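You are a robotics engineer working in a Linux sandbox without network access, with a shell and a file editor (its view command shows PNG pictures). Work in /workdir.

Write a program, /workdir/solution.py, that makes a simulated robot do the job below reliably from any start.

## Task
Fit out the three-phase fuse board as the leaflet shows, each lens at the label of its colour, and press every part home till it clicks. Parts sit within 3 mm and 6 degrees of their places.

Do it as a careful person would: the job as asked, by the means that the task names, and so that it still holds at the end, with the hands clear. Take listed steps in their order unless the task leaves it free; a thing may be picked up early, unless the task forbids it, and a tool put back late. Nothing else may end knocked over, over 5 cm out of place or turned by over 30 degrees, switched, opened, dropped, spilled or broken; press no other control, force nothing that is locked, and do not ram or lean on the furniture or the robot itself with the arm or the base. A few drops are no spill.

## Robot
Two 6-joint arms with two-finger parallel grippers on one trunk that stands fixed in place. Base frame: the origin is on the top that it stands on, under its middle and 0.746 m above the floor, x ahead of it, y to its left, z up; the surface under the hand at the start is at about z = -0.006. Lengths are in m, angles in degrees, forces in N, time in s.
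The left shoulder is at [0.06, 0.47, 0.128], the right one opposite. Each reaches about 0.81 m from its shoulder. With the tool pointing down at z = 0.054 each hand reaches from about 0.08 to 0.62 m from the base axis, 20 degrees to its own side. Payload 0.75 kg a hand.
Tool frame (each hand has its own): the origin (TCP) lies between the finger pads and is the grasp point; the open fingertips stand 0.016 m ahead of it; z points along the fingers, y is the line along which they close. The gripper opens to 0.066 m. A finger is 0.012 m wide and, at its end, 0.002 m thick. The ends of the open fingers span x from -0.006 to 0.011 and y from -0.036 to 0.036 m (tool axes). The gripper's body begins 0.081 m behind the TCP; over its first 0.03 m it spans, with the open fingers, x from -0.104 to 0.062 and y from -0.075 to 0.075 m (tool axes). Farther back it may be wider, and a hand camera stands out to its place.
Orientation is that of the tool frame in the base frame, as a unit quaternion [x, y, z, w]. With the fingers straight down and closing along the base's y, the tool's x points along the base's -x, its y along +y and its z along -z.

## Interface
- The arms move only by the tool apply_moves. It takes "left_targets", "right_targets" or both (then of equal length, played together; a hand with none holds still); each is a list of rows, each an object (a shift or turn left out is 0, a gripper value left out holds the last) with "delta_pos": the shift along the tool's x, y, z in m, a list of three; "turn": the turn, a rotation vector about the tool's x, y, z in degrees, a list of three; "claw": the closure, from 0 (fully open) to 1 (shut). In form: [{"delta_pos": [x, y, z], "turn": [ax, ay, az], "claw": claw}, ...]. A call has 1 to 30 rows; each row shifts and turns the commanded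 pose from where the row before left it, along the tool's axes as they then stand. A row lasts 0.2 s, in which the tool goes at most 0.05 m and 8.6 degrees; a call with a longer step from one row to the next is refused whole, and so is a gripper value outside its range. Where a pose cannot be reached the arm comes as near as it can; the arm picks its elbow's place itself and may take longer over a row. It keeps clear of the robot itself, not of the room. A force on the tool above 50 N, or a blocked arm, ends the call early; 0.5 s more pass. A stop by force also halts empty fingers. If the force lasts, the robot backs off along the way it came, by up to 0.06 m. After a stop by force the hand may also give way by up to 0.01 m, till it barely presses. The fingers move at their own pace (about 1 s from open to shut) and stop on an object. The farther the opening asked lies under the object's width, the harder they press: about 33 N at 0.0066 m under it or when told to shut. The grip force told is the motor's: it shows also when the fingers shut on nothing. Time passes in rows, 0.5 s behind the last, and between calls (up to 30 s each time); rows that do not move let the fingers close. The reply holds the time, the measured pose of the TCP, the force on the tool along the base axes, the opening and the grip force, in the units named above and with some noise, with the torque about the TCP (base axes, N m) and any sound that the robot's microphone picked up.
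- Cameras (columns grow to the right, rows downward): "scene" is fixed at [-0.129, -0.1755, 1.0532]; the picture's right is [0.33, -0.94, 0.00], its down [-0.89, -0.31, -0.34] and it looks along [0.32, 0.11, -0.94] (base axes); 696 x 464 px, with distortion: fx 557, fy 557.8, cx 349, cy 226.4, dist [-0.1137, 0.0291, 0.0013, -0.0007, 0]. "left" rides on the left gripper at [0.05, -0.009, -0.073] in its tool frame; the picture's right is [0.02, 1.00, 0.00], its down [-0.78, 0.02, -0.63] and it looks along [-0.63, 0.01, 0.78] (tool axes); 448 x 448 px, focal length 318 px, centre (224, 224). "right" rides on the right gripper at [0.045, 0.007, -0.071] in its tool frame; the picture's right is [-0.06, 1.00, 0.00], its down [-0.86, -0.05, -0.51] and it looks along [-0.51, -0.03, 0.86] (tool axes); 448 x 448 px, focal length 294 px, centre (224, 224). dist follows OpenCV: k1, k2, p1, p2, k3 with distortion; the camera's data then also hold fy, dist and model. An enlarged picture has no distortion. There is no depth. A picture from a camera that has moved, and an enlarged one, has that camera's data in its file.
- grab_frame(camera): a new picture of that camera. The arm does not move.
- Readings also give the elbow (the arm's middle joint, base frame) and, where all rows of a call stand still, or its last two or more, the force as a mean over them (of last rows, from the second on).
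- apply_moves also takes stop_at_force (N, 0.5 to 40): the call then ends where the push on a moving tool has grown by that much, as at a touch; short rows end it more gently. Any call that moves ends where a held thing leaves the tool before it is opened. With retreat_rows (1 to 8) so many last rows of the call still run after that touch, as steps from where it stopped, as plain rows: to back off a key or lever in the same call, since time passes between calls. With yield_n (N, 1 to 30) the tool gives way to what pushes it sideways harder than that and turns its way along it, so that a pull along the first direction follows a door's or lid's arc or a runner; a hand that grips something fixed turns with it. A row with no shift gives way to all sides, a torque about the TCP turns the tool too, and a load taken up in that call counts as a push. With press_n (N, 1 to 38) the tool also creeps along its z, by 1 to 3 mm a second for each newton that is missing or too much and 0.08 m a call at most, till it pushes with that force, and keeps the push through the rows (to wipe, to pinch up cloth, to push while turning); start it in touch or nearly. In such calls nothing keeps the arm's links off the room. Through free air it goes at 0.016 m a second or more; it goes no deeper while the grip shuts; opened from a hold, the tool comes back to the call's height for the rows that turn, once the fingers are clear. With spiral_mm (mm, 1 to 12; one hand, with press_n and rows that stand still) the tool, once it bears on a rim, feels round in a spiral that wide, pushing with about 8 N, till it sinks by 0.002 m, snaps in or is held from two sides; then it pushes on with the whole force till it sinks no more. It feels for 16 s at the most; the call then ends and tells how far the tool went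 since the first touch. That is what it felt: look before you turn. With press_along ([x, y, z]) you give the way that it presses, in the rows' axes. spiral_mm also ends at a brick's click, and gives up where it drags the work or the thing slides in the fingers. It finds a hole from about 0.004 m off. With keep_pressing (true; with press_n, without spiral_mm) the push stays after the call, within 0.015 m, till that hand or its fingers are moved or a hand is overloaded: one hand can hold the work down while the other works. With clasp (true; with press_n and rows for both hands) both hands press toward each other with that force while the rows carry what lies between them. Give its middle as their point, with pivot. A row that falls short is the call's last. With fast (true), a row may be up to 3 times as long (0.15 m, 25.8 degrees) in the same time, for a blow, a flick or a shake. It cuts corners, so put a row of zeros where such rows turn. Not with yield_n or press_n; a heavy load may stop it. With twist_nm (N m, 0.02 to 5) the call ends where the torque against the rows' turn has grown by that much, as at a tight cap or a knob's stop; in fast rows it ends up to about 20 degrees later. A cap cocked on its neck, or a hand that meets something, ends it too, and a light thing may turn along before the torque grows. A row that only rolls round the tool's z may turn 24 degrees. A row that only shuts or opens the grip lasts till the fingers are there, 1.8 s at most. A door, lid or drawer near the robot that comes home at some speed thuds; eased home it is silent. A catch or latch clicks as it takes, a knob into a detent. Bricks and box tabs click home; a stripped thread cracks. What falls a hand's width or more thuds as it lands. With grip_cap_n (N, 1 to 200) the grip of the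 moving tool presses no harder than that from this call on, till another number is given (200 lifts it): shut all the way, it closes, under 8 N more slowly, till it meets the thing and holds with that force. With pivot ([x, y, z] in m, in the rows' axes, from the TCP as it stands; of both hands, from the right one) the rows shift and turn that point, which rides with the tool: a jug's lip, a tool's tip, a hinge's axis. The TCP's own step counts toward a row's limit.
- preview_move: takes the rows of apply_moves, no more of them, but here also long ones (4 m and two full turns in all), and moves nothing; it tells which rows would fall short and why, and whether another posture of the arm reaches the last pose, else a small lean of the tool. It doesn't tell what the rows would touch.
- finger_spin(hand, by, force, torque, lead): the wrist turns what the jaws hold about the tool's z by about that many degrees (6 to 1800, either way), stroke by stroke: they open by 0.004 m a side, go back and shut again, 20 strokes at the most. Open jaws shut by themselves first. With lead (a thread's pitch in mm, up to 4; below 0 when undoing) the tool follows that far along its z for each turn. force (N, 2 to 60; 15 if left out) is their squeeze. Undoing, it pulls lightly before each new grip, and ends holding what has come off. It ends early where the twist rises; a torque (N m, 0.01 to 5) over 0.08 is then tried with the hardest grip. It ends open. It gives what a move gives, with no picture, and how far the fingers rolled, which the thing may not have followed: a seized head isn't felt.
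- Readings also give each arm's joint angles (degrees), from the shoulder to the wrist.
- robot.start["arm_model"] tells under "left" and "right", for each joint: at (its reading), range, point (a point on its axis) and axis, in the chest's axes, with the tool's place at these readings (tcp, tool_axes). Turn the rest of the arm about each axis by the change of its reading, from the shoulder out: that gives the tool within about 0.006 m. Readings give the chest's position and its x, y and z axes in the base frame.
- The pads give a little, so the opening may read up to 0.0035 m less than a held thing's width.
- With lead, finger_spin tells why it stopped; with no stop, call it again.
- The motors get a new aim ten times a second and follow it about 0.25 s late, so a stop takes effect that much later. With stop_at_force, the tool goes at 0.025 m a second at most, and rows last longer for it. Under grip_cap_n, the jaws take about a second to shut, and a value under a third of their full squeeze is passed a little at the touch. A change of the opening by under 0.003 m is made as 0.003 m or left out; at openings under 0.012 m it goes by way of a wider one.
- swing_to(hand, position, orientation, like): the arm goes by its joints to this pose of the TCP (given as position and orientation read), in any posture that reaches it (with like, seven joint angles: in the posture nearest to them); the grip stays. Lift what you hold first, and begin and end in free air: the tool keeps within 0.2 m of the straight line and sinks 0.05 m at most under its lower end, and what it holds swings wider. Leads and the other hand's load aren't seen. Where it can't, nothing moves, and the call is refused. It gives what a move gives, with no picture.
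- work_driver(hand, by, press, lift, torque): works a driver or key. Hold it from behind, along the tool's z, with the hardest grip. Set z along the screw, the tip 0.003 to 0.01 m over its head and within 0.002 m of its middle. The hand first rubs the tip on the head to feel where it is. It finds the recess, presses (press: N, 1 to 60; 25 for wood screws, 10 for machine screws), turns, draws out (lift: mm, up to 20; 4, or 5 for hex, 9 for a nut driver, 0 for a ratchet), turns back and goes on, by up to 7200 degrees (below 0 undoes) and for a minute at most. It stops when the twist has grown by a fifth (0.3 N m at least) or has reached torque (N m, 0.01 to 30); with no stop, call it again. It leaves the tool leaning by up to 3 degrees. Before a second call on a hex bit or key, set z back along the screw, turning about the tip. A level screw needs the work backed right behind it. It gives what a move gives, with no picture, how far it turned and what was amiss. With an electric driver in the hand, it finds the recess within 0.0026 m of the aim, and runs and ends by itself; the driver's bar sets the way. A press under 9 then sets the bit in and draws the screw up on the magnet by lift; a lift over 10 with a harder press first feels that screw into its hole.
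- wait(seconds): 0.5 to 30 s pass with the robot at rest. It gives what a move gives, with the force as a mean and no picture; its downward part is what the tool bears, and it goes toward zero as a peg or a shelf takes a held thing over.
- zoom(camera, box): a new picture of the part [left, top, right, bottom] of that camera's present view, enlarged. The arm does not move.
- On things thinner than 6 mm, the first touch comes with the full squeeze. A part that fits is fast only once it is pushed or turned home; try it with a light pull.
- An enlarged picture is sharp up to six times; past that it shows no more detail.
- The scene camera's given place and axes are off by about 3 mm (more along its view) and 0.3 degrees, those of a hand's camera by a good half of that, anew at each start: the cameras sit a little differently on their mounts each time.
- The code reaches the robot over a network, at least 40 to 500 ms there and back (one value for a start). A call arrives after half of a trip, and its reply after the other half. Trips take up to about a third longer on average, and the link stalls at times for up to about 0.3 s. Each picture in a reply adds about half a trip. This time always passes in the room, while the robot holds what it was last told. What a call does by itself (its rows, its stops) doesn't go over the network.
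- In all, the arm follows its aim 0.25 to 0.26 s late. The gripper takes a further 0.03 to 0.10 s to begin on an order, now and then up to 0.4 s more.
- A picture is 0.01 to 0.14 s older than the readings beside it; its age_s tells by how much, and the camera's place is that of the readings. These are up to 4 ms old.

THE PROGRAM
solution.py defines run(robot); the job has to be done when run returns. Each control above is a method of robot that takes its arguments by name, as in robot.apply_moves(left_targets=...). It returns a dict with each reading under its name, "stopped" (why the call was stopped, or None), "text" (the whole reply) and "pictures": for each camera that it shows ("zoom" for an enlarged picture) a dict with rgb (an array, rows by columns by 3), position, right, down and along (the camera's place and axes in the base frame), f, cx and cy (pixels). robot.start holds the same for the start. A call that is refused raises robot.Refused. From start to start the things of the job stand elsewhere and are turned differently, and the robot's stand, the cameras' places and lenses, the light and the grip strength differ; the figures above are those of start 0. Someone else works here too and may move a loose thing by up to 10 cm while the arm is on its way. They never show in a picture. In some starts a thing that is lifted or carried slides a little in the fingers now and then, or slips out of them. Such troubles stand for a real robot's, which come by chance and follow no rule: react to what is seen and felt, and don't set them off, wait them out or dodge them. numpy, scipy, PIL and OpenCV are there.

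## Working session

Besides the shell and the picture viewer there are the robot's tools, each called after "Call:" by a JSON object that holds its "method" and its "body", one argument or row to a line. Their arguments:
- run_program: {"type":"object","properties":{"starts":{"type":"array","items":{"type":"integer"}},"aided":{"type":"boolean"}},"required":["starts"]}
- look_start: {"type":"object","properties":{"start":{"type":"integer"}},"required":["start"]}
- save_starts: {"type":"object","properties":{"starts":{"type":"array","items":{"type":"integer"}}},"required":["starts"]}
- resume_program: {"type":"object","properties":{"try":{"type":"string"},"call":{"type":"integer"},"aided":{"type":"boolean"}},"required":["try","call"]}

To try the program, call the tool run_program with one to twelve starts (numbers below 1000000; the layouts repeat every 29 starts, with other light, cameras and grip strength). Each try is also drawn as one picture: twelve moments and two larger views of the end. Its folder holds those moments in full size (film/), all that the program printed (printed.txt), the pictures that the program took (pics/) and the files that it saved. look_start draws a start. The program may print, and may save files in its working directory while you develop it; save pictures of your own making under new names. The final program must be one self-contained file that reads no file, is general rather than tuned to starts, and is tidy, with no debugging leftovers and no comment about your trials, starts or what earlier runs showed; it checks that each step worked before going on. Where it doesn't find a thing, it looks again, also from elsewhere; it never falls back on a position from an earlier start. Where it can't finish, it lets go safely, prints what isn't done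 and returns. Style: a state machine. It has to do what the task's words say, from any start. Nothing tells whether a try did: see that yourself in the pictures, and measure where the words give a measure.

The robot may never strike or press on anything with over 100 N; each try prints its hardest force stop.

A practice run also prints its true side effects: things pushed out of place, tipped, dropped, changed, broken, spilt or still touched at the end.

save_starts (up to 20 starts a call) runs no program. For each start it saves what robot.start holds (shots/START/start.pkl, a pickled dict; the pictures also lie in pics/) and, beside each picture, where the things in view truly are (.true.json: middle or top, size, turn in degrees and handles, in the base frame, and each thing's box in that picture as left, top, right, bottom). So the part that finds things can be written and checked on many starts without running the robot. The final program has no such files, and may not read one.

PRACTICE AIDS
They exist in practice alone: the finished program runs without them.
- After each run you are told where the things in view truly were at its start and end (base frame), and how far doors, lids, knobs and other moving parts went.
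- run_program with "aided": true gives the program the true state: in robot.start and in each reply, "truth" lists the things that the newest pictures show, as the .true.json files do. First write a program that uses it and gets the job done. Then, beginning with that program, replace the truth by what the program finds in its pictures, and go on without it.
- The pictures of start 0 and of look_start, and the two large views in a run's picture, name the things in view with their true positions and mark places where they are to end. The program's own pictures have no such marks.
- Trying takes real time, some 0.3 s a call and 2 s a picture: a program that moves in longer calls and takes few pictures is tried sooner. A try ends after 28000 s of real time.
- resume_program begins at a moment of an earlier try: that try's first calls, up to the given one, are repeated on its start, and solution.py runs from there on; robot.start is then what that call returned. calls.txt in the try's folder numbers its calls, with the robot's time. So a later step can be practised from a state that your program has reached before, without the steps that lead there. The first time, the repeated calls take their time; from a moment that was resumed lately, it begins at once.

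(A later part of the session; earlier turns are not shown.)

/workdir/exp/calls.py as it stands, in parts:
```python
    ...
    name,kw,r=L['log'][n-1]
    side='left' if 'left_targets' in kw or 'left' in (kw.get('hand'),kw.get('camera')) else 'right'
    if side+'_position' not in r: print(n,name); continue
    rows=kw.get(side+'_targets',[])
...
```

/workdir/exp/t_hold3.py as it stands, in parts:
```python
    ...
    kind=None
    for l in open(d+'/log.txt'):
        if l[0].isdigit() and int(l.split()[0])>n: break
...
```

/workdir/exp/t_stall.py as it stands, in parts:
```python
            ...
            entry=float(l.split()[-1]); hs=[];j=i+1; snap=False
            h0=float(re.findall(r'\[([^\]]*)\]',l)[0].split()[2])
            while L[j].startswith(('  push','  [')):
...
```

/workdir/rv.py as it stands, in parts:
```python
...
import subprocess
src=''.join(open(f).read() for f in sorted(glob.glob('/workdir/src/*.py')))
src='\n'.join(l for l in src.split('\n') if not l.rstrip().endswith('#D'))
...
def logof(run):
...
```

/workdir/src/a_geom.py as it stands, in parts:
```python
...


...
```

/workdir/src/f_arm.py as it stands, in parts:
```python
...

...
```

```bash
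cd /workdir && sed -n 460,490p runs/022_start92/log.txt | grep -v feel | cut -c1-120; cat > exp/t_stick.py <<'EOF'
import sys,re; sys.path.insert(0,'/workdir')
from rv import *
out=[]
for dd in sorted(glob.glob('/workdir/runs/01[4-8]_*')+glob.glob('/workdir/runs/02[0-9]_*')):
    if not os.path.exists(dd+'/log.pkl'): continue
    run=os.path.basename(dd).replace('_start','_'); L=pickle.load(open(dd+'/log.pkl','rb')); kind=None
    T=open(dd+'/log.txt').read().split('\n'); prev=None
    for i,l in enumerate(T):
        if l.startswith('  choose'): kind=l.split()[1]; ds=re.search(r'[xyz]\(\S+',l).group(0)
        if l.startswith('  meet'): ds=l.split()[2]
        if l.startswith('  hold'): hold=l
        if 'STATE' in l:
            if 'verify' in l and prev=='insert':
                n=int(l.split()[0]); a,b,c=[L['log'][k] for k in (n-3,n-2,n-1)]
                side='left' if 'left_targets' in c[1] else 'right'
                P=[np.array(x[2][side+'_position']) for x in (a,b,c)]
                g=re.findall(r'\[([^\]]*)\]',hold)
                out.append((run,n,kind,side,ds,norm(P[1]-P[0])/MM,norm(P[2]-P[1])/MM,c[2][side+'_force'][2],np.array(g[0].split(),float),np.array(g[1].split(),float),float(hold.split()[-1])))
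            prev=l.split()[-1]
pickle.dump(out,open('/workdir/tmp/stick.pkl','wb'))
print(len(out))
for o in out:
    if o[5]>3 or o[6]<40 or o[7]<-9: print(*[np.round(x,1) if not isinstance(x,(str,int)) else x for x in o])
EOF
python3 exp/t_stick.py
```

```text
  choose lens 0 0 left [0.22 0.08 0.02] tilt 0.97 y(0,6)p0 lean 0.97
415 t582 STATE approach
  refit 1 62.1 1 [-0.4 1.5 -2.0] [0.38 0.13 0.13] 2.07
418 t592 STATE grasp
  pre [-0.3 -0.3 -19.6]
  at [-1.2 0.7 0.3] [0.07 -0.05 -0.06] [1.1 -1.0 3.0]
  closed 29.4 31.4
425 t601 STATE route
  hold 0.98 [1.7 0.3 -2.5] [-0.27 0.61 0.04] -2.34
  route 0.14 8.17 47.8
426 t601 STATE align
  hover left [-55 44 44 1 93 -151] lean 0.67
  hold 0.99 [1.7 0.1 -2.5] [0.20 0.66 0.14] -2.34
  board 0.86 2802.0 [-1.0 1.1 -0.5] [-0.17 0.41 0.05]
  hold 0.97 [1.9 0.0 -2.7] [-0.86 0.72 0.06] -2.34
  board 0.9 2180.7 [-0.90 0.96 -0.53] [-0.20 0.42 0.09]
  miss 1.12 kin [0.7 -1.0 13.1] seen [0.2 -1.1 13.6] [1.0 -0.1 0.0]
432 t607 STATE insert
  peck -0.3 0 [0.9 -0.2 9.4] 7.72
  push 0 [-0.3 2.0 2.3] [-1.5 -0.3 6.4] [-0.09 -0.03 0.10]
  push 0 [10.6 -16.4 0.7] [-0.7 -0.3 4.6] [0.02 0.20 -0.13]
  push 0 [3.0 -3.4 9.7] [-1.1 -0.7 2.2] [0.02 0.20 -0.13]
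  push 0 [0.8 -0.2 7.2] [-1.4 -0.9 2.2] [-0.14 0.22 -0.13]
  [ 439 apply_moves ['heard: snap']
  push 11.0 [-5.9 10.2 13.4] [-1.1 -0.4 0.9] [0.13 -0.30 0.12]
442 t616 STATE verify
  board 0.82 2170.8 [-1.8 0.4 7.2] [0.1 -2.2 -0.5]
  verify lens True 1
837
014_0 109 base right y(0,12)p0 7.2 46.2 -5.3 [ 0.9 -0.  -1.3] [-0.1  1.7 -0. ] -0.6
014_0 178 base left y(0,12)p10 9.2 46.0 -4.5 [-0.   0.   0.3] [ 0.3 -0.4 -0. ] -0.6
014_0 234 lamp right y(0,5)p0 4.0 44.5 -5.1 [0.  0.  1.4] [0.2 3.7 0.1] -0.8
014_0 303 carrier right x(0,17)p10 4.0 46.8 -4.5 [ 0.  -0.1  0.1] [0.1 1.1 0. ] -0.3
014_0 370 carrier right y(0,16)p0 4.9 46.8 -4.8 [ 0.8 -0.   0.8] [0.2 0.8 0. ] -0.8
014_0 434 lens right y(0,6)p0 4.6 49.4 -4.9 [-1.5 -0.1  1.5] [ 0.2  0.3 -0.1] -0.9
014_0 460 lens right y(0,6)p0 6.8 46.1 -5.2 [ 0.8  0.2 -0.8] [ 0.4 -0.1  0.1] -1.4
014_0 485 lens right y(0,6)p0 5.3 45.1 -4.6 [-0.6  0.1  0.9] [0.6 0.6 0.1] -0.9
014_14 107 base right y(0,13)p0 7.5 45.0 -4.8 [-0.6 -0.   0.4] [ 0.4 -0.3  0.1] -0.5
014_14 148 base right y(0,13)p0 5.5 46.1 -5.7 [-0.1 -0.  -0.2] [ 0.4 -0.4  0.1] -0.2
014_14 199 lamp right y(0,7)p20 9.2 45.6 -5.0 [-0.  -0.   2.5] [0.4 1.2 0.1] -0.7
014_14 285 lamp right y(0,5)p0 4.1 46.0 -5.7 [0.2 0.  1. ] [-0.4  2.  -0.1] -0.7
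014_14 462 lens right y(0,7)p10 5.2 46.3 -5.8 [-0.5 -0.1 -0. ] [-0.1  0.5 -0.1] -0.6
014_14 489 lens right y(0,6)p0 4.0 47.0 -5.9 [-0.3 -0.   0.4] [ 0.1  1.1 -0. ] -1.8
014_16 171 base right y(0,12)p0 7.2 46.5 -6.6 [ 1.3  0.  -0. ] [0.4 0.  0. ] -0.4
014_16 484 lamp right y(0,5)p0 4.5 45.3 -4.5 [ 1.  -0.1 -2.7] [-0.4  1.7  0.1] -0.6
014_16 510 lamp right y(0,5)p0 3.3 44.8 -5.3 [ 1.2 -0.   0.3] [ 0.5  0.8 -0. ] -0.6
014_16 579 lamp right y(0,5)p0 3.2 47.0 -4.7 [-0.2 -0.   0.7] [-0.  1. -0.] -0.6
014_16 646 carrier right y(0,15)p0 4.3 46.4 -5.5 [ 2.  -0.   0.6] [-0.  -0.  -0.1] -1.0
014_16 717 lens right y(0,6)p0 4.0 44.7 -5.3 [ 0.5 -0.   0.6] [ 0.1  0.  -0. ] -1.2
014_16 742 lens right y(0,6)p0 4.3 45.2 -5.4 [ 0.1 -0.1 -0. ] [-0.4  0.2  0. ] -1.4
014_16 811 lens right y(0,6)p0 7.1 44.5 -4.1 [ 1.7 -0.3 -1.1] [-0.5  0.4  0. ] -1.6
014_28 104 base right y(0,12)p0 6.3 46.1 -5.3 [-0.8 -0.  -0.6] [-0.2 -0.2 -0. ] -0.4
014_28 130 base left y(0,12)p10 8.7 48.3 -4.8 [-0.9  0.  -0.7] [-0.2 -0.7 -0.1] -0.4
014_28 154 base left y(0,12)p0 5.1 47.2 -4.5 [-0.7  0.  -0.5] [ 0.3  1.3 -0.1] -0.4
014_28 219 lamp left y(0,5)p0 3.2 47.1 -4.4 [ 1.   0.  -0.7] [-0.   2.2 -0.1] -0.8
014_28 246 lamp right y(0,5)p0 3.4 47.3 -5.0 [-0.6  0.   1.5] [ 1.1 -1.4 -0.1] -0.8
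014_28 967 carrier right y(0,16)p0 7.4 44.4 -5.4 [-3.3 -0.1  5.1] [-0.1  8.9  0. ] -0.5
014_4 126 base left y(0,12)p20 9.7 47.5 -4.7 [-0.1  0.   0.3] [ 0.  -0.2  0. ] -0.4
014_9 130 base left y(0,13)p0 5.9 46.7 -5.2 [0.4 0.  0.8] [0.2 0.8 0.2] -0.1
014_9 154 base left y(0,13)p0 5.2 44.5 -4.9 [ 0.2 -0.   0.4] [-0.   0.8  0. ] -0.3
014_9 183 lamp left y(0,15)p20 4.6 45.0 -2.9 [-0.6 -0.  -1. ] [-0.4 -0.  -0. ] -1.3
014_9 393 carrier left y(0,16)p0 4.3 47.7 -4.7 [ 2.5 -0.   0.1] [0.2 0.1 0. ] -0.7
014_9 469 lens left y(0,7)p10 8.6 47.2 -5.2 [-0.2 -0.  -1. ] [-0.2  0.4  0.1] -1.4
015_1 75 base left y(0,13)p10 5.4 47.2 -5.4 [0.5 0.1 2.3] [ 0.2  0.3 -0. ] -0.5
015_1 99 base left y(0,13)p0 7.5 45.3 -5.6 [-0.   0.3 -1. ] [1.  1.2 0.2] -0.2
015_1 124 base left y(0,13)p0 7.1 46.1 -5.1 [ 0.5  0.3 -2.1] [ 0.8  0.9 -0.2] -0.2
015_1 165 lamp left y(0,5)p0 4.6 46.6 -4.2 [ 0.   0.  -2.2] [0.6 1.4 0. ] -0.9
015_1 206 lamp left y(0,5)p0 4.5 48.6 -4.9 [-0.2  0.1  1.4] [0.3 1.5 0.2] -0.9
015_1 323 carrier left y(0,17)p0 3.2 49.2 -4.8 [-0.3  0.2 -0.7] [-0.2  0.9  0.2] -0.7
015_1 434 carrier left y(0,17)p0 4.6 47.4 -3.7 [-0.4 -0.   1. ] [ 0.1  1.7 -0. ] -1.0
015_1 474 lens left y(0,6)p0 3.8 48.3 -5.7 [-0.7  0.1 -1.1] [0.5 0.  0.1] -1.4
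015_10 107 base left y(0,13)p0 9.9 45.0 -4.5 [0.1 0.  2.3] [ 0.1  0.3 -0.2] -0.8
015_10 142 base left y(0,13)p0 7.2 45.8 -5.4 [-0.3 -0.  -1.9] [-0.1  1.3  0.1] -0.5
015_10 171 base left y(0,13)p0 7.3 46.4 -5.5 [ 0.9  0.1 -0.4] [ 0.2  0.8 -0.2] -0.8
015_10 223 lamp left y(0,7)p30 3.9 44.4 -3.5 [0.6 0.1 4.2] [-0.1  1.4  0.1] -1.4
015_10 273 lamp right y(0,7)p30 5.0 48.8 0.8 [ 1.3 -0.1  0.4] [-1.4  6.8 -0.6] -1.0
015_10 302 lamp right y(0,6)p10 4.3 49.6 -4.1 [ 0.6  0.  -1. ] [-1.1  2.  -0.2] -1.4
015_10 344 carrier right y(0,17)p20 7.1 48.8 -4.5 [-0.7  0.   1.8] [-0. -2. -0.] -0.4
015_10 370 carrier left y(0,17)p0 3.6 46.7 -5.2 [ 0.9  0.2 -0.9] [0.1 2.2 0.7] -0.4
015_10 443 carrier left y(0,17)p0 4.9 48.1 -5.3 [ 1.2 -0.   5.3] [ 0.1  3.  -0.3] -0.4
015_10 487 lens left y(0,7)p10 4.5 48.3 -5.2 [-0.4 -0.1 -3.1] [ 0.2  0.7 -0.1] -1.9
015_10 532 lens right y(0,8)p30 4.9 47.8 -1.5 [0.4 0.1 0.4] [ 0.2 -0.4  0.2] -1.5
015_10 564 lens right y(0,7)p10 6.3 47.3 -5.2 [-0.4  0.1 -2. ] [ 0.3  0.3 -0. ] -1.5
015_11 98 base right y(0,12)p0 4.6 44.9 -5.2 [ 1.4  0.  -3.8] [0.5 3.2 0.1] -0.3
015_11 138 base right y(0,12)p0 5.1 45.6 -4.3 [ 1.  -0.2 -3.5] [-0.1  1.9  0.3] -0.2
015_11 173 base left y(0,12)p10 4.1 42.6 -3.3 [-0.1 -0.1 -3.1] [-0.4  3.3  0.3] -0.2
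015_11 247 lamp right y(0,5)p0 4.5 45.3 -6.1 [ 1.1 -0.2 -1.2] [-0.2  1.7  0. ] -1.1
015_11 289 lamp right y(0,5)p0 4.4 45.6 -5.5 [ 0.1 -0.2 -0.1] [0.4 0.6 0. ] -1.1
015_11 495 lens right y(0,6)p0 3.0 47.3 -5.3 [ 0.9 -0.  -0.2] [ 0.1  0.5 -0.1] -1.3
015_11 522 lens right y(0,6)p0 8.6 46.4 -5.5 [-0.3  0.1 -0. ] [1.  0.1 0.1] -0.4
015_13 202 lamp right y(0,5)p0 3.4 44.2 -3.3 [ 0.1  0.1 -0.1] [0.6 0.8 0.2] -1.1
015_13 230 lamp right y(0,5)p0 4.3 45.6 -5.1 [0.8 0.1 0.7] [0.4 0.6 0.2] -1.1
015_13 270 carrier right y(0,17)p0 3.4 44.8 -4.4 [ 0.4 -0.  -0.1] [-0.   0.4 -0. ] -0.8
015_13 381 carrier right x(0,18)p10 4.5 45.1 -3.9 [ 0.7 -0.1 -1.4] [0.  0.6 0.1] -0.9
015_13 473 lens right y(0,6)p0 5.0 45.8 -5.1 [0.6 0.1 0.1] [0.3 0.1 0.1] -1.1
015_2 147 base left y(0,12)p20 5.9 47.1 -4.6 [-1.6  0.1 -0.5] [ 0.1  1.1 -0. ] -0.3
015_2 177 base left y(0,18)p20 12.3 45.1 -5.0 [-0.3  0.1  1.1] [ 0.2 -0.   0.1] -0.6
015_2 366 carrier left y(0,16)p0 4.1 45.0 -4.5 [0.4 0.1 0.7] [ 0.1  0.6 -0. ] -0.9
015_28 133 base left y(0,12)p10 9.1 46.4 -5.1 [-0.  -0.1 -0.6] [-0.8 -0.  -0.1] -0.3
015_28 159 base left y(0,12)p0 6.2 45.6 -5.0 [ 0.1 -0.1 -2.3] [-0.2  1.3 -0. ] -0.7
015_28 189 lamp left y(0,5)p0 3.5 45.0 -3.1 [-0.3  0.1 -2.4] [-0.3 -0.3 -0.2] -1.1
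015_28 219 lamp right y(0,5)p0 3.3 46.6 -4.1 [-0.6 -0.1  0.3] [ 0.4  0.1 -0.1] -1.1
015_28 345 carrier right y(0,16)p0 3.6 46.5 -4.7 [ 1.6 -0.  -2.2] [-0.2 -2.9  0.2] -0.7
015_28 374 carrier left y(0,16)p0 3.6 46.8 -4.8 [-0.2 -0.  -1.3] [ 0.1  0.9 -0.1] -0.7
015_28 402 lens right y(0,7)p10 4.9 44.1 -5.0 [ 0.1  0.  -3.6] [0.6 0.8 0.1] -2.3
015_28 429 lens right y(0,6)p0 4.8 45.7 -5.4 [-0.7 -0.1  1.1] [ 0.  0. -0.] -1.0
015_3 91 base left y(0,12)p0 7.9 46.0 -4.5 [-0.7  0.  -0.8] [-0.4  0.6 -0.1] -0.6
015_3 115 base left y(0,12)p10 4.9 45.7 -4.4 [-0.9  0.2  0.8] [-0.1 -0.4 -0.1] -0.6
015_3 139 base left y(0,12)p0 6.0 43.3 -5.4 [ 0.7  0.3 -2.2] [ 0.6  2.  -0. ] -0.3
015_3 192 lamp left y(0,6)p10 4.0 45.5 -5.8 [ 4.2  0.1 -4.3] [-0.1  2.5 -0.1] -1.2
015_3 396 carrier left y(0,16)p0 3.6 45.4 -5.0 [ 1.7  0.1 -0.1] [ 0.1  0.4 -0. ] -1.1
015_3 420 lens left y(0,7)p20 10.4 43.5 -1.8 [ 0.8  0.  -1. ] [ 0.  -0.9  0.1] -1.6
015_5 173 base left y(0,13)p0 7.8 46.7 -3.8 [ 0.6  0.  -0.4] [-0.   0.6  0. ] -0.7
015_5 204 base left y(0,13)p30 5.8 47.0 -4.7 [ 0.2  0.3 -0.7] [0.5 0.8 0.2] -0.2
015_5 483 carrier left y(0,16)p0 7.9 41.9 -4.3 [2.8 0.2 4.9] [-0.1 -0.6  0.2] -0.6
015_6 106 base right y(0,13)p0 3.5 46.1 -5.9 [ 0.2  0.  -1.1] [0.  1.3 0.1] -0.9
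015_6 172 base left y(0,13)p20 6.4 46.3 -5.5 [ 0.   0.1 -0.6] [-0.   0.1  0.1] -0.7
015_6 199 lamp right y(0,5)p0 3.9 46.6 -5.6 [0.  0.  0.3] [-0.8  1.2 -0.1] -1.2
015_6 304 carrier right y(0,16)p0 3.3 46.2 -5.5 [-1.4 -0.1  0.8] [ 0.1  2.2 -0.1] -0.7
015_6 412 lens right y(0,6)p0 7.3 46.0 -5.2 [-1.4  0.   0.6] [ 0.2  0.3 -0. ] -0.9
015_6 437 lens right y(0,6)p0 4.4 46.5 -3.6 [-0.3 -0.  -0.1] [-0.2  0.3 -0.1] -0.6
015_6 462 lens right y(0,6)p0 4.7 46.2 -5.1 [-0.2 -0.1  0.5] [-0.3  0.3  0. ] -0.6
015_7 151 base right y(0,12)p0 5.4 45.0 -5.9 [ 1.7  0.2 -3.3] [ 0.9  3.1 -0.1] -0.4
015_7 177 base left y(0,12)p20 6.4 46.4 -5.0 [-0.3 -0.  -1.4] [ 0.6  1.  -1.8] -0.6
015_7 205 lamp right y(0,5)p0 3.9 45.1 -4.9 [ 1.  -0.1 -0.6] [-0.5  1.2 -0.2] -1.0
015_7 301 carrier right y(0,16)p0 3.1 44.4 -5.1 [ 1.7 -0.1  0.2] [ 0.2  1.3 -0. ] -1.1
015_8 143 base left y(0,13)p10 6.4 46.1 -5.4 [-1.4 -0.1 -1.6] [-0.1 -0.4  0.5] -0.6
015_8 176 base left y(0,13)p0 6.3 46.5 -3.9 [ 0.5  0.  -1.9] [ 0.1 -0.   0.2] -0.4
015_8 205 lamp right y(0,6)p10 4.5 45.7 -5.6 [-1.   0.1  0.6] [-0.2  2.1 -0.1] -1.2
016_40 133 base right y(0,12)p0 7.1 45.7 -6.0 [ 0.2 -0.  -1.5] [-0.1  0.5  0. ] -0.1
016_40 173 base right y(0,12)p0 4.6 44.3 -5.6 [-0.  -0.  -2.9] [ 0.   0.1 -0.1] -0.1
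016_40 198 base left y(0,12)p10 6.1 47.5 -5.1 [ 0.1  0.  -1.3] [-0.2 -0.1 -0.4] -0.1
016_40 229 lamp right y(0,5)p0 3.6 43.3 -4.1 [-0.2 -0.2 -1.1] [-0.2  0.7  0. ] -1.0
016_40 258 lamp right y(0,5)p0 4.8 44.6 -5.5 [ 0.2 -0.1 -2.5] [0.3 2.3 0.1] -0.7
016_40 285 lamp right y(0,5)p0 3.6 46.2 -6.1 [-0.8 -0.2 -0.4] [0.4 0.5 0.1] -1.0
016_40 330 carrier right y(0,16)p0 3.7 45.5 -5.6 [-1.6  0.3  0.4] [-0.2  0.8  0.6] -0.4
016_40 412 carrier right y(0,16)p10 4.4 44.6 -3.8 [ 2.7 -0.3 -0.4] [ 0.1 -3.4 -0.3] -0.7
016_40 454 lens right y(0,6)p0 4.2 39.9 -3.6 [ 0.2 -0.2 -1. ] [-0.2  0.9 -0.1] -1.3
016_40 480 lens right y(0,6)p0 4.1 47.1 -4.3 [0.2 0.  0.2] [ 0.   0.3 -0.1] -1.3
016_40 504 lens right y(0,6)p0 7.3 45.1 -5.9 [ 0.9 -0.1  0.7] [ 0.1 -0.2 -0. ] -0.9
016_42 229 lamp right y(0,5)p0 4.1 44.9 -3.4 [ 0.4  0.1 -0.2] [-0.5  1.1 -0. ] -1.2
016_42 356 carrier right y(0,17)p0 3.7 47.2 -4.6 [3.3 0.  0.1] [-0.1 -0.9  0. ] -0.8
016_42 486 lens right y(0,6)p0 5.7 46.1 -3.7 [1.  0.1 0.2] [ 0.1  0.3 -0. ] -1.1
016_43 114 base left y(0,13)p20 8.1 47.4 -4.9 [-0.7  0.3  2.5] [ 0.1 -0.2  0. ] -0.3
016_43 174 base right y(0,13)p0 6.3 46.6 -5.1 [-0.5 -0.1  0.1] [-0.2 -0.5  0.1] -0.3
016_43 253 lamp right y(0,8)p40 4.5 46.5 -3.1 [-2.  -0.1  2. ] [-0.3 -0.8 -0.3] -1.0
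016_43 393 carrier right y(0,17)p0 3.0 47.2 -5.0 [ 2.2 -0.1 -0.9] [ 0.2  0.5 -0. ] -0.7
016_43 418 lens right y(0,7)p10 10.1 47.6 -5.7 [-0.5  0.   0.7] [ 0.2  0.7 -0.1] -1.2
016_43 442 lens right y(0,6)p0 5.0 46.6 -5.9 [-0.1 -0.   1.6] [ 0.4  0.4 -0. ] -1.4
016_43 468 lens right y(0,6)p0 7.0 45.7 -6.0 [0.4 0.  1.1] [-0.1  0.2 -0.1] -0.9
016_44 113 base right y(0,13)p0 5.9 45.0 -5.3 [ 1.1 -0.  -0.5] [ 0.1 -0.4  0.2] -0.4
016_44 139 base left y(0,13)p0 4.7 46.1 -3.6 [-0.1  0.  -0.8] [ 0.2  0.8 -0.1] -0.4
016_44 163 base left y(0,13)p0 8.2 47.2 -5.2 [-0.5 -0.  -0.1] [0.1 0.  0.1] -0.4
016_44 235 lamp right y(0,5)p0 5.1 45.0 -4.6 [ 1.1  0.1 -0.6] [-1.3  0.3 -0.2] -1.3
016_44 341 carrier right y(0,17)p0 3.7 44.4 -4.8 [-0.8 -0.  -0.4] [-0.   0.9 -0. ] -1.0
016_44 368 carrier left y(0,17)p10 3.0 46.8 -4.4 [ 0.3 -0.1 -1. ] [ 0.1 -0.2 -0. ] -1.2
016_44 397 lens right y(0,7)p20 3.6 46.0 -4.1 [-0.7  0.1 -1.6] [ 0.7 -0.   0.1] -1.1
016_44 440 lens right y(0,6)p0 4.7 44.3 -4.0 [0.1 0.3 0.8] [ 0.2 -0.1 -0.2] -1.7
016_45 112 base right y(0,12)p0 7.0 45.2 -4.6 [ 0.4 -0.  -0.5] [-0.5 -0.1 -0.1] -0.5
016_45 223 base right y(0,12)p0 3.6 46.6 -4.9 [-0.1 -0.3  4.5] [-0.9 -0.8 -0.1] 0.6
016_45 309 base right y(0,12)p0 4.1 46.7 -6.2 [ 1.5  0.5 -3.5] [1.4 3.9 0.1] -0.2
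016_45 416 lamp right y(0,7)p30 4.2 47.0 -5.7 [-1.   0.1  2.7] [0.7 1.5 0.4] -0.9
016_45 441 carrier right y(0,16)p0 3.8 46.3 -5.3 [ 1.3  0.1 -3. ] [-0.  -0.9  0.1] -1.1
016_45 486 carrier right y(0,16)p0 4.3 46.7 -5.3 [ 0.9  0.  -0.4] [0.1 0.3 0. ] -1.1
016_45 540 carrier right y(0,16)p0 6.8 46.4 -5.7 [0.5 0.  3.7] [-0.  -1.2  0.1] -1.1
016_45 580 lens right y(0,6)p0 4.4 46.8 -5.0 [-0.   0.1 -0.8] [ 0.3  0.4 -0.1] -0.4
016_47 109 base right y(0,13)p0 6.0 46.0 -5.5 [ 0.4 -0.2 -0. ] [-0.  -0.5  0.1] -0.2
016_47 146 base left y(0,13)p10 9.1 46.5 -5.0 [-0.3  0.   0.2] [-0.4 -0.2  0.2] -0.2
016_47 174 base left y(0,13)p0 6.2 50.2 -4.7 [-0.1  0.   0.6] [ 0.1 -0.3  0.2] -0.2
016_47 216 lamp left y(0,5)p0 4.2 48.1 -4.9 [1.4 0.1 0.8] [-0.5  0.8  0.2] -1.0
016_47 319 carrier right y(0,17)p10 3.7 48.6 -4.3 [ 0.6 -0.2  0.3] [-0.2 -0.5  0.1] -1.0
016_47 432 lens right y(0,7)p20 4.1 47.1 -0.2 [ 1.  -0.1 -0.5] [-0.5  0.2 -0.2] -0.3
016_47 496 lens right y(0,6)p0 4.8 45.7 -4.3 [ 0.1 -0.  -0.4] [0.5 0.4 0. ] -0.7
016_48 93 base left y(0,13)p30 7.9 48.6 -4.7 [-0.6 -0.   0.8] [-0.1  1.4 -0. ] -0.3
016_48 118 base left y(0,13)p0 6.6 44.3 -4.6 [-0.3 -0.  -0.4] [ 0.1 -0.2  0. ] -0.3
016_48 143 base left y(0,13)p0 4.9 46.7 -5.3 [ 0.3 -0.   1.4] [ 0.2 -0.7  0.1] -0.3
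016_48 371 carrier left y(0,16)p0 6.2 46.1 -5.6 [-0.2 -0.1  2.8] [ 0.1 -2.1 -0.3] -1.2
016_49 118 base right y(0,13)p0 5.8 47.5 -5.1 [-1.2  0.1  0.9] [-0.  -0.   0.1] -0.4
016_49 230 base right y(0,13)p10 6.8 46.6 -5.9 [ 1.3  0.1 -1.2] [-0.   0.2 -0. ] -0.2
016_49 258 lamp right y(0,5)p0 4.1 41.3 -5.3 [-0.   0.2  0.8] [ 0.6  0.6 -0. ] -1.2
016_49 356 carrier right y(0,16)p10 4.1 46.3 -5.6 [2.6 0.1 0.3] [-0.1  0.6  0.1] -1.0
016_49 452 carrier right y(0,16)p0 3.1 45.1 -6.0 [ 1.7  0.2 -1. ] [-0.1  1.4  0.1] -1.0
016_49 479 lens right y(0,6)p0 8.5 45.7 2.3 [0.6 0.1 1.1] [0.1 0.5 0. ] -1.4
016_49 534 lens right y(0,7)p20 10.2 47.4 -5.1 [-0.5  0.2  1. ] [0.8 0.2 0.3] -0.7
016_49 590 lens right y(0,6)p0 5.5 44.9 -4.5 [-0.3  0.2 -2.2] [0.9 1.  0.1] -1.2
016_50 100 base left y(0,12)p0 7.6 51.1 -2.6 [ 0.7  0.2 -1.6] [ 0.6  1.7 -0.2] -0.3
016_50 133 base left y(0,12)p0 4.2 45.8 -4.2 [ 1.6  0.3 -3.2] [ 0.9  2.8 -0. ] -0.1
016_50 174 base left y(0,12)p0 3.8 47.1 -5.1 [ 0.5  0.1 -0.8] [0.4 2.2 0. ] -0.6
016_50 226 lamp right y(0,7)p20 5.0 46.2 -5.3 [ 0.3 -0.1  0.5] [ 1.4 -0.1  0.4] -1.1
016_50 252 lamp right y(0,5)p0 3.3 45.6 -5.2 [0.  0.  0.4] [-0.3  0.3 -0.2] -1.1
016_50 293 carrier right y(0,16)p0 3.5 44.8 -5.1 [-3.  -0.  -0.7] [-0.   2.2 -0.1] -1.0
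016_50 333 carrier left y(0,16)p0 3.5 47.0 -3.9 [0.2 0.  0.7] [-0.1  2.5 -0.1] -1.0
016_50 360 carrier left y(0,16)p0 4.1 47.0 -4.4 [ 0.6  0.  -1.6] [-0.   0.3 -0. ] -1.0
016_50 387 lens left y(0,7)p20 8.7 45.0 -2.9 [ 0.2 -0.1 -1.2] [-0.3 -0.1 -0.2] -1.2
< truncated lines 195-246 >
...t y(0,5)p0 4.0 44.7 -4.4 [1.3 0.1 1.6] [ 0.1 -0.2  0.2] -1.4
017_57 278 carrier right y(0,16)p0 3.4 46.9 -5.9 [1.1 0.  0.1] [-0.2  3.6  0.1] -0.9
017_57 317 carrier right y(0,16)p0 3.8 46.8 -6.3 [1.2 0.1 0.2] [0.1 0.7 0.1] -0.9
017_57 343 carrier left y(0,16)p0 3.3 46.9 -5.0 [ 1.3 -0.1 -0. ] [ 0.4 -0.  -0.2] -1.2
017_57 370 lens right y(0,7)p10 9.3 44.5 -5.5 [-0.2  0.2 -0.9] [-1.2  1.1 -0.2] -1.2
017_57 397 lens right y(0,6)p0 4.6 46.9 -5.2 [1.3 0.1 0.6] [-0.6  0.6  0.1] -1.0
017_58 102 base right y(0,12)p0 6.9 47.1 -4.7 [ 0.4 -0.1 -1.7] [-0.5  1.7  0.1] -0.3
017_58 185 base left y(0,12)p10 3.0 48.1 -4.4 [0.6 0.1 0.5] [ 0.2  0.1 -0.2] -0.7
017_58 364 carrier right y(0,16)p0 3.3 45.2 -4.9 [-1.3 -0.1  0.1] [ 1.9  3.1 -0.1] -0.6
017_58 398 carrier left y(0,16)p10 3.4 47.7 -4.8 [ 0.7 -0.  -0.6] [ 0.3  0.7 -0. ] -0.9
017_58 450 lens right y(0,6)p0 4.8 45.1 -5.2 [1.2 0.  0.1] [0.2 1.2 0.1] -1.0
017_58 476 lens right y(0,6)p0 5.0 46.8 -4.5 [1.5 0.1 0.5] [0.2 0.6 0.1] -0.8
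017_59 117 base left y(0,13)p0 5.9 47.8 -4.8 [-0.2  0.  -1.2] [ 0.   0.5 -0. ] -0.5
017_59 197 base left y(0,13)p10 8.2 51.6 -4.3 [ 1.1  0.  -0.8] [-0.3 -0.2 -0.2] -0.5
017_59 385 carrier left y(0,17)p10 3.5 46.4 -6.1 [ 0.2  0.  -0.3] [ 0.  -0.3 -0.2] -0.6
017_59 481 lens left y(0,6)p0 7.2 47.7 -4.0 [ 1.8  0.1 -3.9] [0.8 1.4 0. ] -2.2
017_60 149 base left y(0,12)p0 6.8 47.6 -4.3 [ 0.6  0.2 -0.6] [ 1.6 -0.3  0.2] -0.6
017_60 416 lens right y(0,7)p10 6.0 45.6 -4.3 [ 0.3  0.  -1. ] [-0.6  1.6 -0.2] -0.7
017_60 442 lens right y(0,7)p10 3.2 44.9 -4.4 [-0.6  0.1  0. ] [-1.1  0.7 -0.2] -0.7
017_61 95 base left y(0,12)p10 6.7 49.2 -4.3 [0.8 0.  0. ] [-1.3  0.2 -0.3] -0.6
017_61 118 base left y(0,12)p0 5.7 47.3 -5.5 [ 1.   0.1 -2.1] [ 2.2  3.  -0.4] -0.1
017_61 143 base left y(0,12)p10 5.2 46.0 -4.9 [-0.5  0.   1.7] [-0.4 -0.4 -0. ] -0.6
017_61 468 carrier left y(0,16)p0 3.6 45.3 -5.0 [ 1.  -0.2 -3.4] [ 1.2  4.2 -0.5] -1.1
017_61 500 lens left y(0,7)p20 8.3 45.9 -4.7 [-1.2 -0.2  2.8] [ 1.  -0.5  0.3] -1.6
017_61 571 lens right y(0,7)p10 6.0 46.6 -4.2 [-0.7 -0.1 -1. ] [-0.9  0.6 -0. ] -1.1
018_62 129 base left y(0,13)p20 7.0 46.2 -6.0 [-0.1  0.2  0.5] [1.8 0.4 0.4] -0.2
018_62 265 lamp right y(0,5)p0 3.4 45.3 -4.9 [-0.5 -0.   1.3] [-1.1  1.2 -0.2] -0.9
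018_62 562 lens left x(0,7)p20 10.0 45.3 0.7 [-1.1 -0.1  4.1] [-0.3 -0.3  0. ] -0.5
018_63 148 base left y(0,13)p30 3.5 47.6 -3.4 [-0.1  0.2 -0.5] [0.3 0.3 0.2] -0.3
018_63 174 base left y(0,13)p0 7.5 47.3 -4.9 [ 0.7  0.2 -0.1] [ 0.1 -0.2  0. ] -0.6
018_64 130 base right y(0,12)p0 3.7 46.0 -5.7 [ 0.3 -0.2 -2. ] [-0.1  1.6  0.1] -0.2
018_64 170 base right y(0,12)p0 5.0 44.2 -5.0 [-1.5 -0.2  1.1] [-0.2  0.3 -0.2] -0.8
018_64 196 base left y(0,12)p20 11.0 49.0 -4.9 [-0.4  0.1  0.7] [0.4 0.3 0. ] -0.6
018_64 237 lamp right y(0,5)p0 4.0 45.2 -4.7 [-0.3 -0.1 -0.3] [-0.8  0.7 -0. ] -0.9
018_64 264 lamp right y(0,5)p0 4.3 44.8 -5.6 [-0.1 -0.1 -0.3] [-0.2  3.  -0.1] -0.9
018_64 293 lamp right y(0,5)p0 3.1 45.9 -5.7 [ 0.9 -0.2  0.6] [0.2 1.  0. ] -0.9
018_64 359 carrier right y(0,16)p0 4.2 43.6 -4.6 [ 0.2 -0.2  0.4] [ 0.5 -1.2  0.1] -1.2
018_64 401 carrier right y(0,16)p0 3.2 45.7 -5.3 [ 0.7 -0.2 -0.3] [ 1.6 -1.9 -0.2] -1.0
018_64 429 carrier left y(0,17)p30 4.3 48.1 -5.2 [ 0.1  0.1 -1.1] [ 0.1 -1.   0.2] -1.2
018_64 475 lens right y(0,6)p0 3.9 44.7 -5.6 [-0.7 -0.2 -0.2] [0.5 0.8 0.1] -1.1
018_64 500 lens right y(0,6)p0 5.6 45.2 -6.1 [ 0.7 -0.  -1. ] [ 0.4  1.3 -0. ] -1.3
018_64 526 lens right y(0,6)p0 6.3 44.4 -4.1 [ 0.2 -0.1  0.6] [0.4 1.  0. ] -0.3
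018_65 145 base left y(0,12)p20 9.0 47.0 -5.5 [-1.3 -0.   0.1] [-0.1 -0.6 -0.1] -0.7
018_65 191 base right y(0,12)p0 7.1 45.9 -5.3 [ 0.4 -0.  -0.8] [0.2 1.1 0.2] -0.7
018_65 243 lamp right y(0,5)p0 4.2 46.9 -5.0 [ 2.4 -0.  -2.6] [ 1.   3.1 -0. ] -0.9
018_65 272 lamp right y(0,5)p0 4.8 45.9 -3.6 [ 1.5  0.1 -3.4] [1.  3.6 0.2] -0.9
018_65 327 lamp right y(0,5)p0 4.6 45.9 -5.5 [ 3.2  0.1 -3.8] [1.  3.5 0.4] -0.9
018_65 399 carrier right y(0,16)p0 3.8 46.2 -4.3 [ 0.5 -0.  -0.2] [0.2 1.3 0.1] -1.0
018_65 473 carrier right y(0,16)p0 4.3 46.1 -5.1 [-0.2  0.  -0.7] [-0.  1. -0.] -1.0
018_65 509 lens right y(0,6)p0 5.3 46.9 -5.3 [1.3 0.1 0.2] [0.2 1.5 0.1] -0.8
020_75 130 base left y(0,13)p10 9.4 49.0 -4.7 [-1.8 -0.1  1. ] [-0.  -1.2 -0.1] -0.8
020_75 189 base left y(0,13)p10 6.7 49.1 -5.1 [-0.7 -0.2  1. ] [ 2.4  0.  -0.2] -0.5
020_75 263 lamp right y(0,7)p20 4.7 44.5 -2.6 [ 0.7  0.1 -4.3] [1.7 1.2 0.1] -1.0
020_75 308 lamp right y(0,6)p10 3.8 46.0 -5.0 [-2.   0.  -1.4] [-0.6  0.2 -0.2] -1.4
020_75 413 carrier right y(0,17)p0 4.2 43.8 -5.6 [ 3.3 -0.1  0.1] [0.7 0.  0.1] -1.1
020_75 474 lens right y(0,7)p20 4.0 47.0 0.6 [ 0.8 -0.  -0.3] [0.2 0.1 0.1] -1.6
020_75 498 lens right y(0,7)p10 11.1 45.6 -4.7 [ 0. -0.  1.] [-0.3  2.3 -0.1] -0.6
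020_77 98 base left y(0,13)p20 5.8 45.9 -5.7 [-1.5 -0.1  1.5] [5.1 0.4 1.6] -0.1
020_77 329 lamp right y(0,6)p10 4.3 46.7 -2.5 [ 3.1  0.  -1.3] [ 1.4  3.4 -0. ] -1.9
021_75 109 base left y(0,13)p0 7.4 47.0 -4.4 [ 0.4 -0.1 -0.6] [ 1.8  1.  -0.1] -0.4
021_75 174 base right y(0,13)p0 3.5 47.7 -5.4 [ 0.7 -0.2  3.4] [0.9 0.2 0.2] -0.7
021_75 275 lamp right y(0,7)p20 4.8 45.6 1.3 [ 1.5 -0.1 -2.3] [-1.3  2.1 -0.3] -0.9
021_75 324 lamp right y(0,6)p10 4.2 46.9 -5.4 [ 2.4 -0.1  2.4] [ 0.2 -1.7  0.2] -1.3
021_75 474 lens left y(0,6)p0 9.4 46.2 -4.8 [-0.5 -0.2  1.3] [ 0.8  0.4 -0.1] -1.2
021_77 149 base left y(0,13)p0 5.7 46.5 -5.2 [-0.2 -0.   3.7] [0.1 0.  0. ] -0.9
021_78 105 base right y(0,18)p10 6.0 44.8 -6.1 [ 0.3  0.2 -0.3] [ 1.2  0.  -0.3] -0.6
021_78 144 base right y(0,12)p0 7.4 46.5 -5.6 [ 0.8  0.3 -1.3] [ 2.6  1.6 -0.2] -0.4
021_78 228 lamp right y(0,5)p0 3.8 47.5 -5.4 [ 0.8  0.2 -1.6] [0.3 1.2 0.1] -1.3
021_78 295 carrier right y(0,16)p0 4.1 45.0 -5.1 [-1.7  0.2 -0.7] [-0.   0.7  0.2] -0.7
021_78 410 lens right y(0,6)p0 4.6 42.2 -3.5 [-0.5  0.   1.6] [-1.   0.9 -0.1] -1.3
021_78 470 lens right y(0,11)p15 8.8 45.4 -5.8 [0.4 0.  4.2] [ 0.5 -0.4  0.1] -1.3
021_78 497 lens right y(0,6)p0 5.4 45.3 -4.4 [-0.2  0.2 -0.9] [-1.7  1.1 -0. ] -1.5
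021_79 85 base left y(0,12)p0 7.9 40.6 -4.6 [ 0.9  0.  -1.1] [-0.6 -0.2 -0. ] -0.6
021_79 110 base left y(0,12)p0 4.9 47.0 -4.8 [ 2.  -0.1 -2.9] [-2.4  3.5  0.3] -0.2
021_79 135 base left y(0,12)p0 7.1 46.3 -5.7 [ 0.6  0.  -0.2] [-0.1  1.6  0.1] -0.6
021_79 174 lamp left y(0,5)p0 3.7 46.2 -5.0 [ 0.5  0.  -0.6] [-0.8  1.5  0. ] -1.1
021_79 395 lens left y(0,7)p20 6.6 47.1 -4.8 [ 0.2 -0.   0.2] [ 0.2 -0.5 -0. ] -1.2
021_79 429 lens right y(0,6)p0 6.4 44.9 -5.8 [0.2 0.1 1.9] [0.6 0.9 0.1] -0.5
021_79 479 lens left y(0,6)p0 3.5 47.4 -3.7 [-1.5  0.  -1.3] [-0.8  0.2 -0.1] -1.9
021_80 109 base left y(0,13)p30 5.1 47.0 -4.8 [ 0.3  0.  -1.3] [0.9 1.3 0. ] -0.4
021_80 134 base left y(0,13)p10 8.9 48.3 -5.0 [-1.2 -0.1  1.3] [ 1.5 -1.3  0.2] -0.4
021_80 214 base left y(0,13)p0 4.6 46.9 -5.1 [ 1.8 -0.1 -1.9] [-2.1  3.6  0.1] -0.2
021_80 349 carrier right y(0,17)p0 3.1 45.9 -3.6 [-1.6 -0.1 -1.3] [ 0.2  1.2 -0.1] -0.5
021_80 420 carrier left y(0,17)p0 4.1 46.9 -6.1 [ 0.6 -0.3  4.7] [ 0.4 -0.5 -0. ] -0.5
021_80 489 lens right y(0,6)p0 6.4 45.2 -5.3 [-0.4 -0.2  1.3] [ 0.9 -0.4 -0. ] -1.3
021_80 514 lens right y(0,6)p0 3.1 46.1 -5.1 [-0.8 -0.1  1.2] [0.3 0.8 0. ] -1.0
021_81 419 lens right y(0,7)p20 4.3 45.9 -2.5 [ 0.8 -0.1 -0.5] [-0.6 -0.5 -0.1] -1.2
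021_81 484 lens right y(0,6)p0 6.9 45.1 -4.5 [ 0.4 -0.2  1.3] [0.6 1.3 0. ] -0.5
021_82 89 base left y(0,13)p30 6.4 47.1 -4.5 [ 0.3 -0.2 -0.6] [-0.4  1.2 -0.3] -0.3
021_82 114 base left y(0,13)p0 5.2 49.1 -5.2 [-0.8 -0.  -1.9] [ 2.   2.  -0.3] -0.1
021_82 139 base left y(0,13)p0 3.0 47.7 -4.4 [-0.4 -0.3  1.1] [ 2.6  1.4 -0. ] -0.3
021_82 170 lamp right y(0,7)p20 6.0 47.5 -3.5 [-0.3 -0.3  0.4] [1.7 0.6 0.2] -1.1
021_82 353 carrier right y(0,16)p0 5.5 42.4 -2.6 [-0.5  0.2 -0. ] [-0.6  0.1 -0.1] -0.9
021_82 421 carrier right y(0,16)p0 5.1 46.7 -5.2 [-0.4 -0.   4.1] [0.3 1.1 0.2] -0.9
021_82 446 lens right y(0,7)p20 5.0 42.7 -3.5 [0.2 0.1 0.1] [-1.2  0.8 -0.3] -1.0
021_82 489 lens right y(0,7)p10 6.4 46.0 -4.1 [ 2.   0.2 -0.5] [0.  2.4 0.2] -0.6
021_82 514 lens right y(0,6)p0 6.3 45.8 -4.8 [0.3 0.2 1.5] [ 0.2  0.4 -0. ] -1.2
021_84 266 lamp right y(0,6)p10 5.0 47.2 -4.2 [-1.6  0.  -3.8] [2.4 2.2 0.4] -1.2
021_84 491 lens right y(0,7)p10 10.7 46.1 -4.8 [ 1.1 -0.  -0.5] [ 0.6 -0.3 -0.2] -1.2
021_85 98 base left y(0,12)p20 7.7 48.2 -3.8 [ 0.  -0.  -0.8] [ 0.1 -0.   0.1] -0.6
021_85 123 base left y(0,12)p0 7.5 49.7 -4.4 [-0.1 -0.  -0.7] [ 0.1 -0.2 -0.2] -1.0
021_85 180 base left y(0,12)p0 5.4 47.7 -4.3 [-0.2 -0.1 -1. ] [-0.3  0.  -0.1] -0.6
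021_85 211 lamp right y(0,7)p20 4.3 46.4 1.3 [-0.2 -0.  -1.2] [-0.8 -1.1 -0.1] -1.4
021_85 319 carrier right y(0,16)p0 7.1 47.4 -4.9 [-0.8  0.2  3.5] [-1.2  3.   0.3] -1.2
021_85 413 carrier left y(0,16)p0 4.3 47.2 -4.8 [ 0.1 -0.2 -2.4] [ 1.4  5.2 -0.5] -1.2
021_85 470 lens right y(0,7)p10 11.2 51.4 -3.9 [-0.3  0.2  0.6] [-0.9  0.7 -0.2] -1.5
021_85 497 lens right y(0,6)p0 5.2 49.8 -5.4 [-0.2  0.1  0.8] [-0.1 -0.1  0. ] -0.8
021_86 132 base left y(0,12)p10 5.7 48.0 -3.9 [ 0.7 -0.  -1.1] [-0.3 -0.2  0.3] -0.2
021_86 158 base left y(0,12)p0 5.5 46.5 -4.9 [-0.2 -0.  -0.4] [-0.1 -0.3  0.1] -0.6
021_86 228 lamp right y(0,5)p0 3.3 45.2 -5.0 [ 1.8 -0.  -1.5] [-0.4  0.9  0. ] -1.4
021_86 297 carrier right y(0,16)p0 3.3 44.3 -4.8 [ 1.8 -0.1 -1.1] [ 0.4 -0.4 -0.1] -1.0
021_87 164 base right y(0,12)p0 5.3 45.5 -4.9 [ 0.9 -0.3 -2.6] [-1.5  2.5 -0.1] -0.4
021_87 190 base left y(0,12)p10 7.9 48.4 -4.9 [-1.   0.1 -0.1] [ 0.  -0.6 -0. ] -0.6
021_87 443 lens right y(0,6)p0 6.7 48.7 -4.2 [ 0.1 -0.   0.3] [1.7 1.5 0. ] -1.3
021_87 467 lens right y(0,6)p0 6.2 46.7 -5.2 [-0.1 -0.1  1.4] [ 1.   0.6 -0. ] -0.7
022_75 90 base left y(0,13)p10 8.9 45.5 -5.0 [-0.5 -0.1  0.5] [ 0.3 -0.4  0.1] -0.8
022_75 116 base left y(0,13)p0 7.7 46.1 -4.0 [-0.3 -0.  -0.1] [ 1.3 -0.6 -0. ] -0.5
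022_75 174 base left y(0,13)p10 13.3 46.5 -4.4 [ 0.8 -0.1  4.2] [ 0.1 -1.3 -0.1] -0.8
022_75 222 lamp left y(0,5)p0 3.6 45.9 -4.3 [ 0.8 -0.2  0.6] [-0.3  1.1 -0. ] -1.3
022_75 425 carrier right y(0,17)p0 3.5 48.8 -4.4 [-0.6 -0.1 -0.8] [ 0.1 -0.6  0.1] -1.1
022_75 482 lens left y(0,6)p0 4.0 48.1 -3.1 [ 0.4 -0.1 -0.2] [ 0.2  1.  -0.2] -1.3
022_75 507 lens right y(0,7)p20 4.3 46.1 0.1 [-0.1 -0.   0.5] [ 0.  -0.2  0. ] -0.9
022_75 534 lens right y(0,7)p10 7.5 45.8 -5.4 [1.6 0.  0.3] [ 0.7 -0.8  0. ] -1.3
022_78 147 base right y(0,12)p0 3.7 45.7 -5.5 [ 2.   0.2 -0.8] [ 1.6  0.2 -0.2] -0.6
022_78 180 base left y(0,12)p10 3.5 48.9 -5.0 [0.7 0.1 2.7] [0.2 0.6 0.3] -0.6
022_78 212 base right y(0,12)p0 4.4 44.5 -5.0 [ 0.6  0.2 -0.2] [ 0.5 -0.2 -0.3] -0.8
022_78 623 lens right y(0,11)p30 10.6 46.3 -4.5 [-0.1  0.2  0.7] [-0.6  0.2 -0.2] -1.3
022_78 651 lens right y(0,6)p0 4.3 45.7 -5.6 [-0.6  0.2 -0.4] [ 0.   0.7 -0. ] -0.7
022_78 718 lens right y(0,6)p0 4.6 42.0 -3.7 [ 2.1  0.2 -3.4] [0.1 2.1 0.1] -2.1
022_83 486 lens left y(0,6)p0 6.4 28.3 -18.5 [ 0.9 -0.  -0.9] [-2.1  0.2 -0. ] -2.0
022_86 137 base right y(0,12)p0 7.3 45.2 -5.7 [-0.8 -0.   0. ] [0.  1.2 0.1] -0.6
022_86 172 base left y(0,12)p10 9.2 48.2 -4.4 [-0.5  0.   0.5] [-0.2  0.  -0. ] -0.6
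022_86 199 base left y(0,12)p0 4.6 47.3 -4.5 [-0.1  0.  -3.7] [ 0.4  2.7 -0.1] -0.2
022_86 258 lamp right y(0,5)p0 3.6 46.0 -5.1 [-0.4 -0.1  0.8] [ 0.3 -0.3 -0.1] -1.4
022_86 362 carrier right y(0,16)p0 3.2 45.8 -4.7 [ 0.7 -0.  -0.2] [-0.4  2.5  0. ] -1.1
022_86 435 carrier left y(0,16)p0 3.4 47.4 -4.8 [ 0.3 -0.  -0.5] [-0.1  1.   0.1] -1.1
022_86 461 lens right y(0,7)p10 8.8 46.8 -4.0 [ 0.1 -0.1 -1.2] [-0.   0.6 -0.1] -0.6
022_86 488 lens right y(0,6)p0 4.5 45.8 -4.6 [0.4 0.  1.4] [ 0.2  0.4 -0. ] -0.9
022_86 841 lens right y(0,6)p0 4.9 42.5 -4.5 [-1.6  0.1 -1.4] [-0.   1.3 -0.1] -0.6
022_88 107 base left y(0,13)p10 7.3 47.6 -4.8 [ 1.3  0.1 -0.6] [ 0.6 -0.4  0. ] -0.3
022_88 135 base left y(0,13)p0 6.6 47.0 -4.9 [ 1.2  0.1 -0.4] [ 0.5  1.1 -0.2] -0.7
022_88 163 base left y(0,13)p0 3.7 46.9 -4.6 [0.7 0.1 0.5] [-0.1  0.8  0. ] -0.7
022_88 337 carrier left y(0,17)p0 3.9 47.3 -4.9 [ 0.1  0.1 -0.5] [-0.1  1.   0.1] -1.2
022_88 459 carrier left y(0,17)p0 3.1 45.8 -5.0 [-1.5  0.1 -1.4] [-0.2  1.5  0.1] -1.2
022_88 528 lens left y(0,6)p0 3.1 45.5 -4.4 [ 0.7 -0.  -4. ] [-1.   1.7 -0. ] -2.1
022_89 123 base left y(0,12)p20 6.9 46.2 -5.0 [-0.3  0.2 -0. ] [0.4 1.3 0.5] -0.3
022_89 150 base left y(0,18)p10 7.7 47.4 -4.7 [0.6 0.1 0.2] [ 1.9 -0.1 -0.3] -0.3
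022_89 400 carrier left y(0,16)p0 3.2 42.8 -4.7 [ 0.7  0.1 -0.2] [-0.1  0.6 -0.4] -0.6
022_90 91 base left y(0,12)p10 7.6 44.0 -2.5 [-0.6  0.1 -0.2] [0.2 0.  0.4] -0.7
022_90 127 base left y(0,12)p10 6.6 46.3 -4.4 [-2.2  0.1  0.9] [-0.1 -0.2  0.1] -0.7
022_90 154 base left y(0,12)p10 7.6 46.4 -5.4 [-0.8  0.1 -0.4] [ 0.5 -0.8  0. ] -0.7
022_90 203 lamp left y(0,5)p0 3.1 45.3 -4.2 [-0.2  0.1 -0.8] [0.4 1.4 0. ] -1.2
022_90 449 lens left y(0,7)p20 4.4 45.3 -5.3 [ 1.6  0.1 -1.1] [0.4 0.7 0.4] -0.9
022_91 143 base left y(0,13)p20 11.9 48.6 -5.6 [-1.8  0.   4.9] [ 0.4 -1.2 -0.1] -1.0
022_91 170 base left y(0,13)p0 7.1 46.3 -5.7 [-0.1  0.2 -1.2] [1.5 2.  0. ] -0.7
022_91 218 lamp left y(0,6)p10 4.3 45.7 -5.3 [-1.8  0.   2.5] [-0.3  1.8  0. ] -1.3
022_91 460 lens left y(0,7)p10 10.4 43.8 -5.3 [ 2.4 -0.2 -2.1] [-0.1  1.3 -0.1] -1.8
022_92 154 base left y(0,13)p30 7.6 51.5 -3.8 [-1.8  0.   4.6] [ 0.4 -1.8 -0.1] -0.5
022_92 180 base left y(0,13)p0 4.3 46.9 -4.5 [ 0.4  0.1 -0.4] [-0.8 -0.   0.1] -0.5
022_92 442 lens left y(0,6)p0 5.5 37.1 -4.0 [ 1.9  0.  -2.7] [-0.9  0.7  0.1] -2.3
022_93 107 base right y(0,12)p0 5.3 45.7 -4.8 [-0.1 -0.   0.3] [ 0.4  0.1 -0. ] -0.2
022_93 150 base right y(0,12)p0 6.9 45.3 -5.7 [0.3 0.1 0.1] [-0.9 -0.8  0. ] -0.2
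022_93 178 base left y(0,12)p20 8.6 47.7 -4.4 [-0.1 -0.1  0. ] [0.1 0.7 0. ] -0.2
022_93 215 lamp right y(0,5)p0 3.9 45.8 -5.4 [0.4 0.1 0.9] [ 0.4  0.4 -0. ] -1.1
022_93 389 carrier right y(0,16)p0 3.6 44.6 -5.3 [ 1.   0.1 -2. ] [-0.3  1.5  0.1] -0.8
022_93 422 carrier left y(0,17)p30 3.2 46.3 -3.9 [ 1.8  0.1 -4.2] [ 1.9 -2.9 -0. ] -1.1
022_93 450 lens right y(0,6)p0 3.9 46.3 -5.7 [0.  0.1 0.3] [-0.2  0.2 -0.1] -0.6
022_93 478 lens right y(0,6)p0 4.1 46.4 -5.4 [-0.5  0.1 -0.8] [ 0.   0.3 -0.3] -0.3
022_93 506 lens right y(0,6)p0 3.3 45.1 -5.4 [-0.2  0.   0. ] [-0.9  0.1 -0. ] -0.3
022_94 110 base right y(0,12)p0 5.8 46.9 -5.6 [ 0.3 -0.2 -1.5] [-0.6  1.   0.1] -0.2
022_94 255 lamp right y(0,5)p0 3.4 45.7 -4.3 [ 0.4 -0.1 -0.5] [ 0.2  0.2 -0. ] -0.8
022_94 397 carrier right y(0,16)p0 3.6 47.3 -5.8 [ 0.8  0.  -0.8] [-0.8  2.5 -0.3] -0.8
022_94 503 carrier right y(0,16)p0 3.2 47.1 -5.3 [ 1.  -0.1 -0.5] [ 0.6  1.2 -0.1] -0.8
022_94 532 lens right y(0,6)p0 4.8 47.6 -3.9 [ 0.8 -0.   1.5] [0.4 0.6 0.1] -0.5
022_94 559 lens right y(0,6)p0 5.6 48.3 -5.0 [0.5 0.1 0.7] [0.5 1.8 0. ] -1.2
022_94 587 lens right y(0,7)p10 4.0 47.4 -4.8 [ 0.2 -0.1  0.2] [ 0.8  0.9 -0. ] -1.0
022_95 154 base left y(0,13)p10 8.4 45.9 -6.1 [ 0.3  0.  -0.5] [ 0.  -0.3 -0.2] -0.7
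022_95 181 base left y(0,13)p0 5.5 46.2 -4.8 [-0.4  0.  -1.6] [ 0.6 -0.2  0.1] -0.7
022_95 550 lens right y(0,7)p10 5.9 47.4 -2.6 [-1.1  0.3 -2.9] [-1.6  0.2 -0.4] -1.4
```

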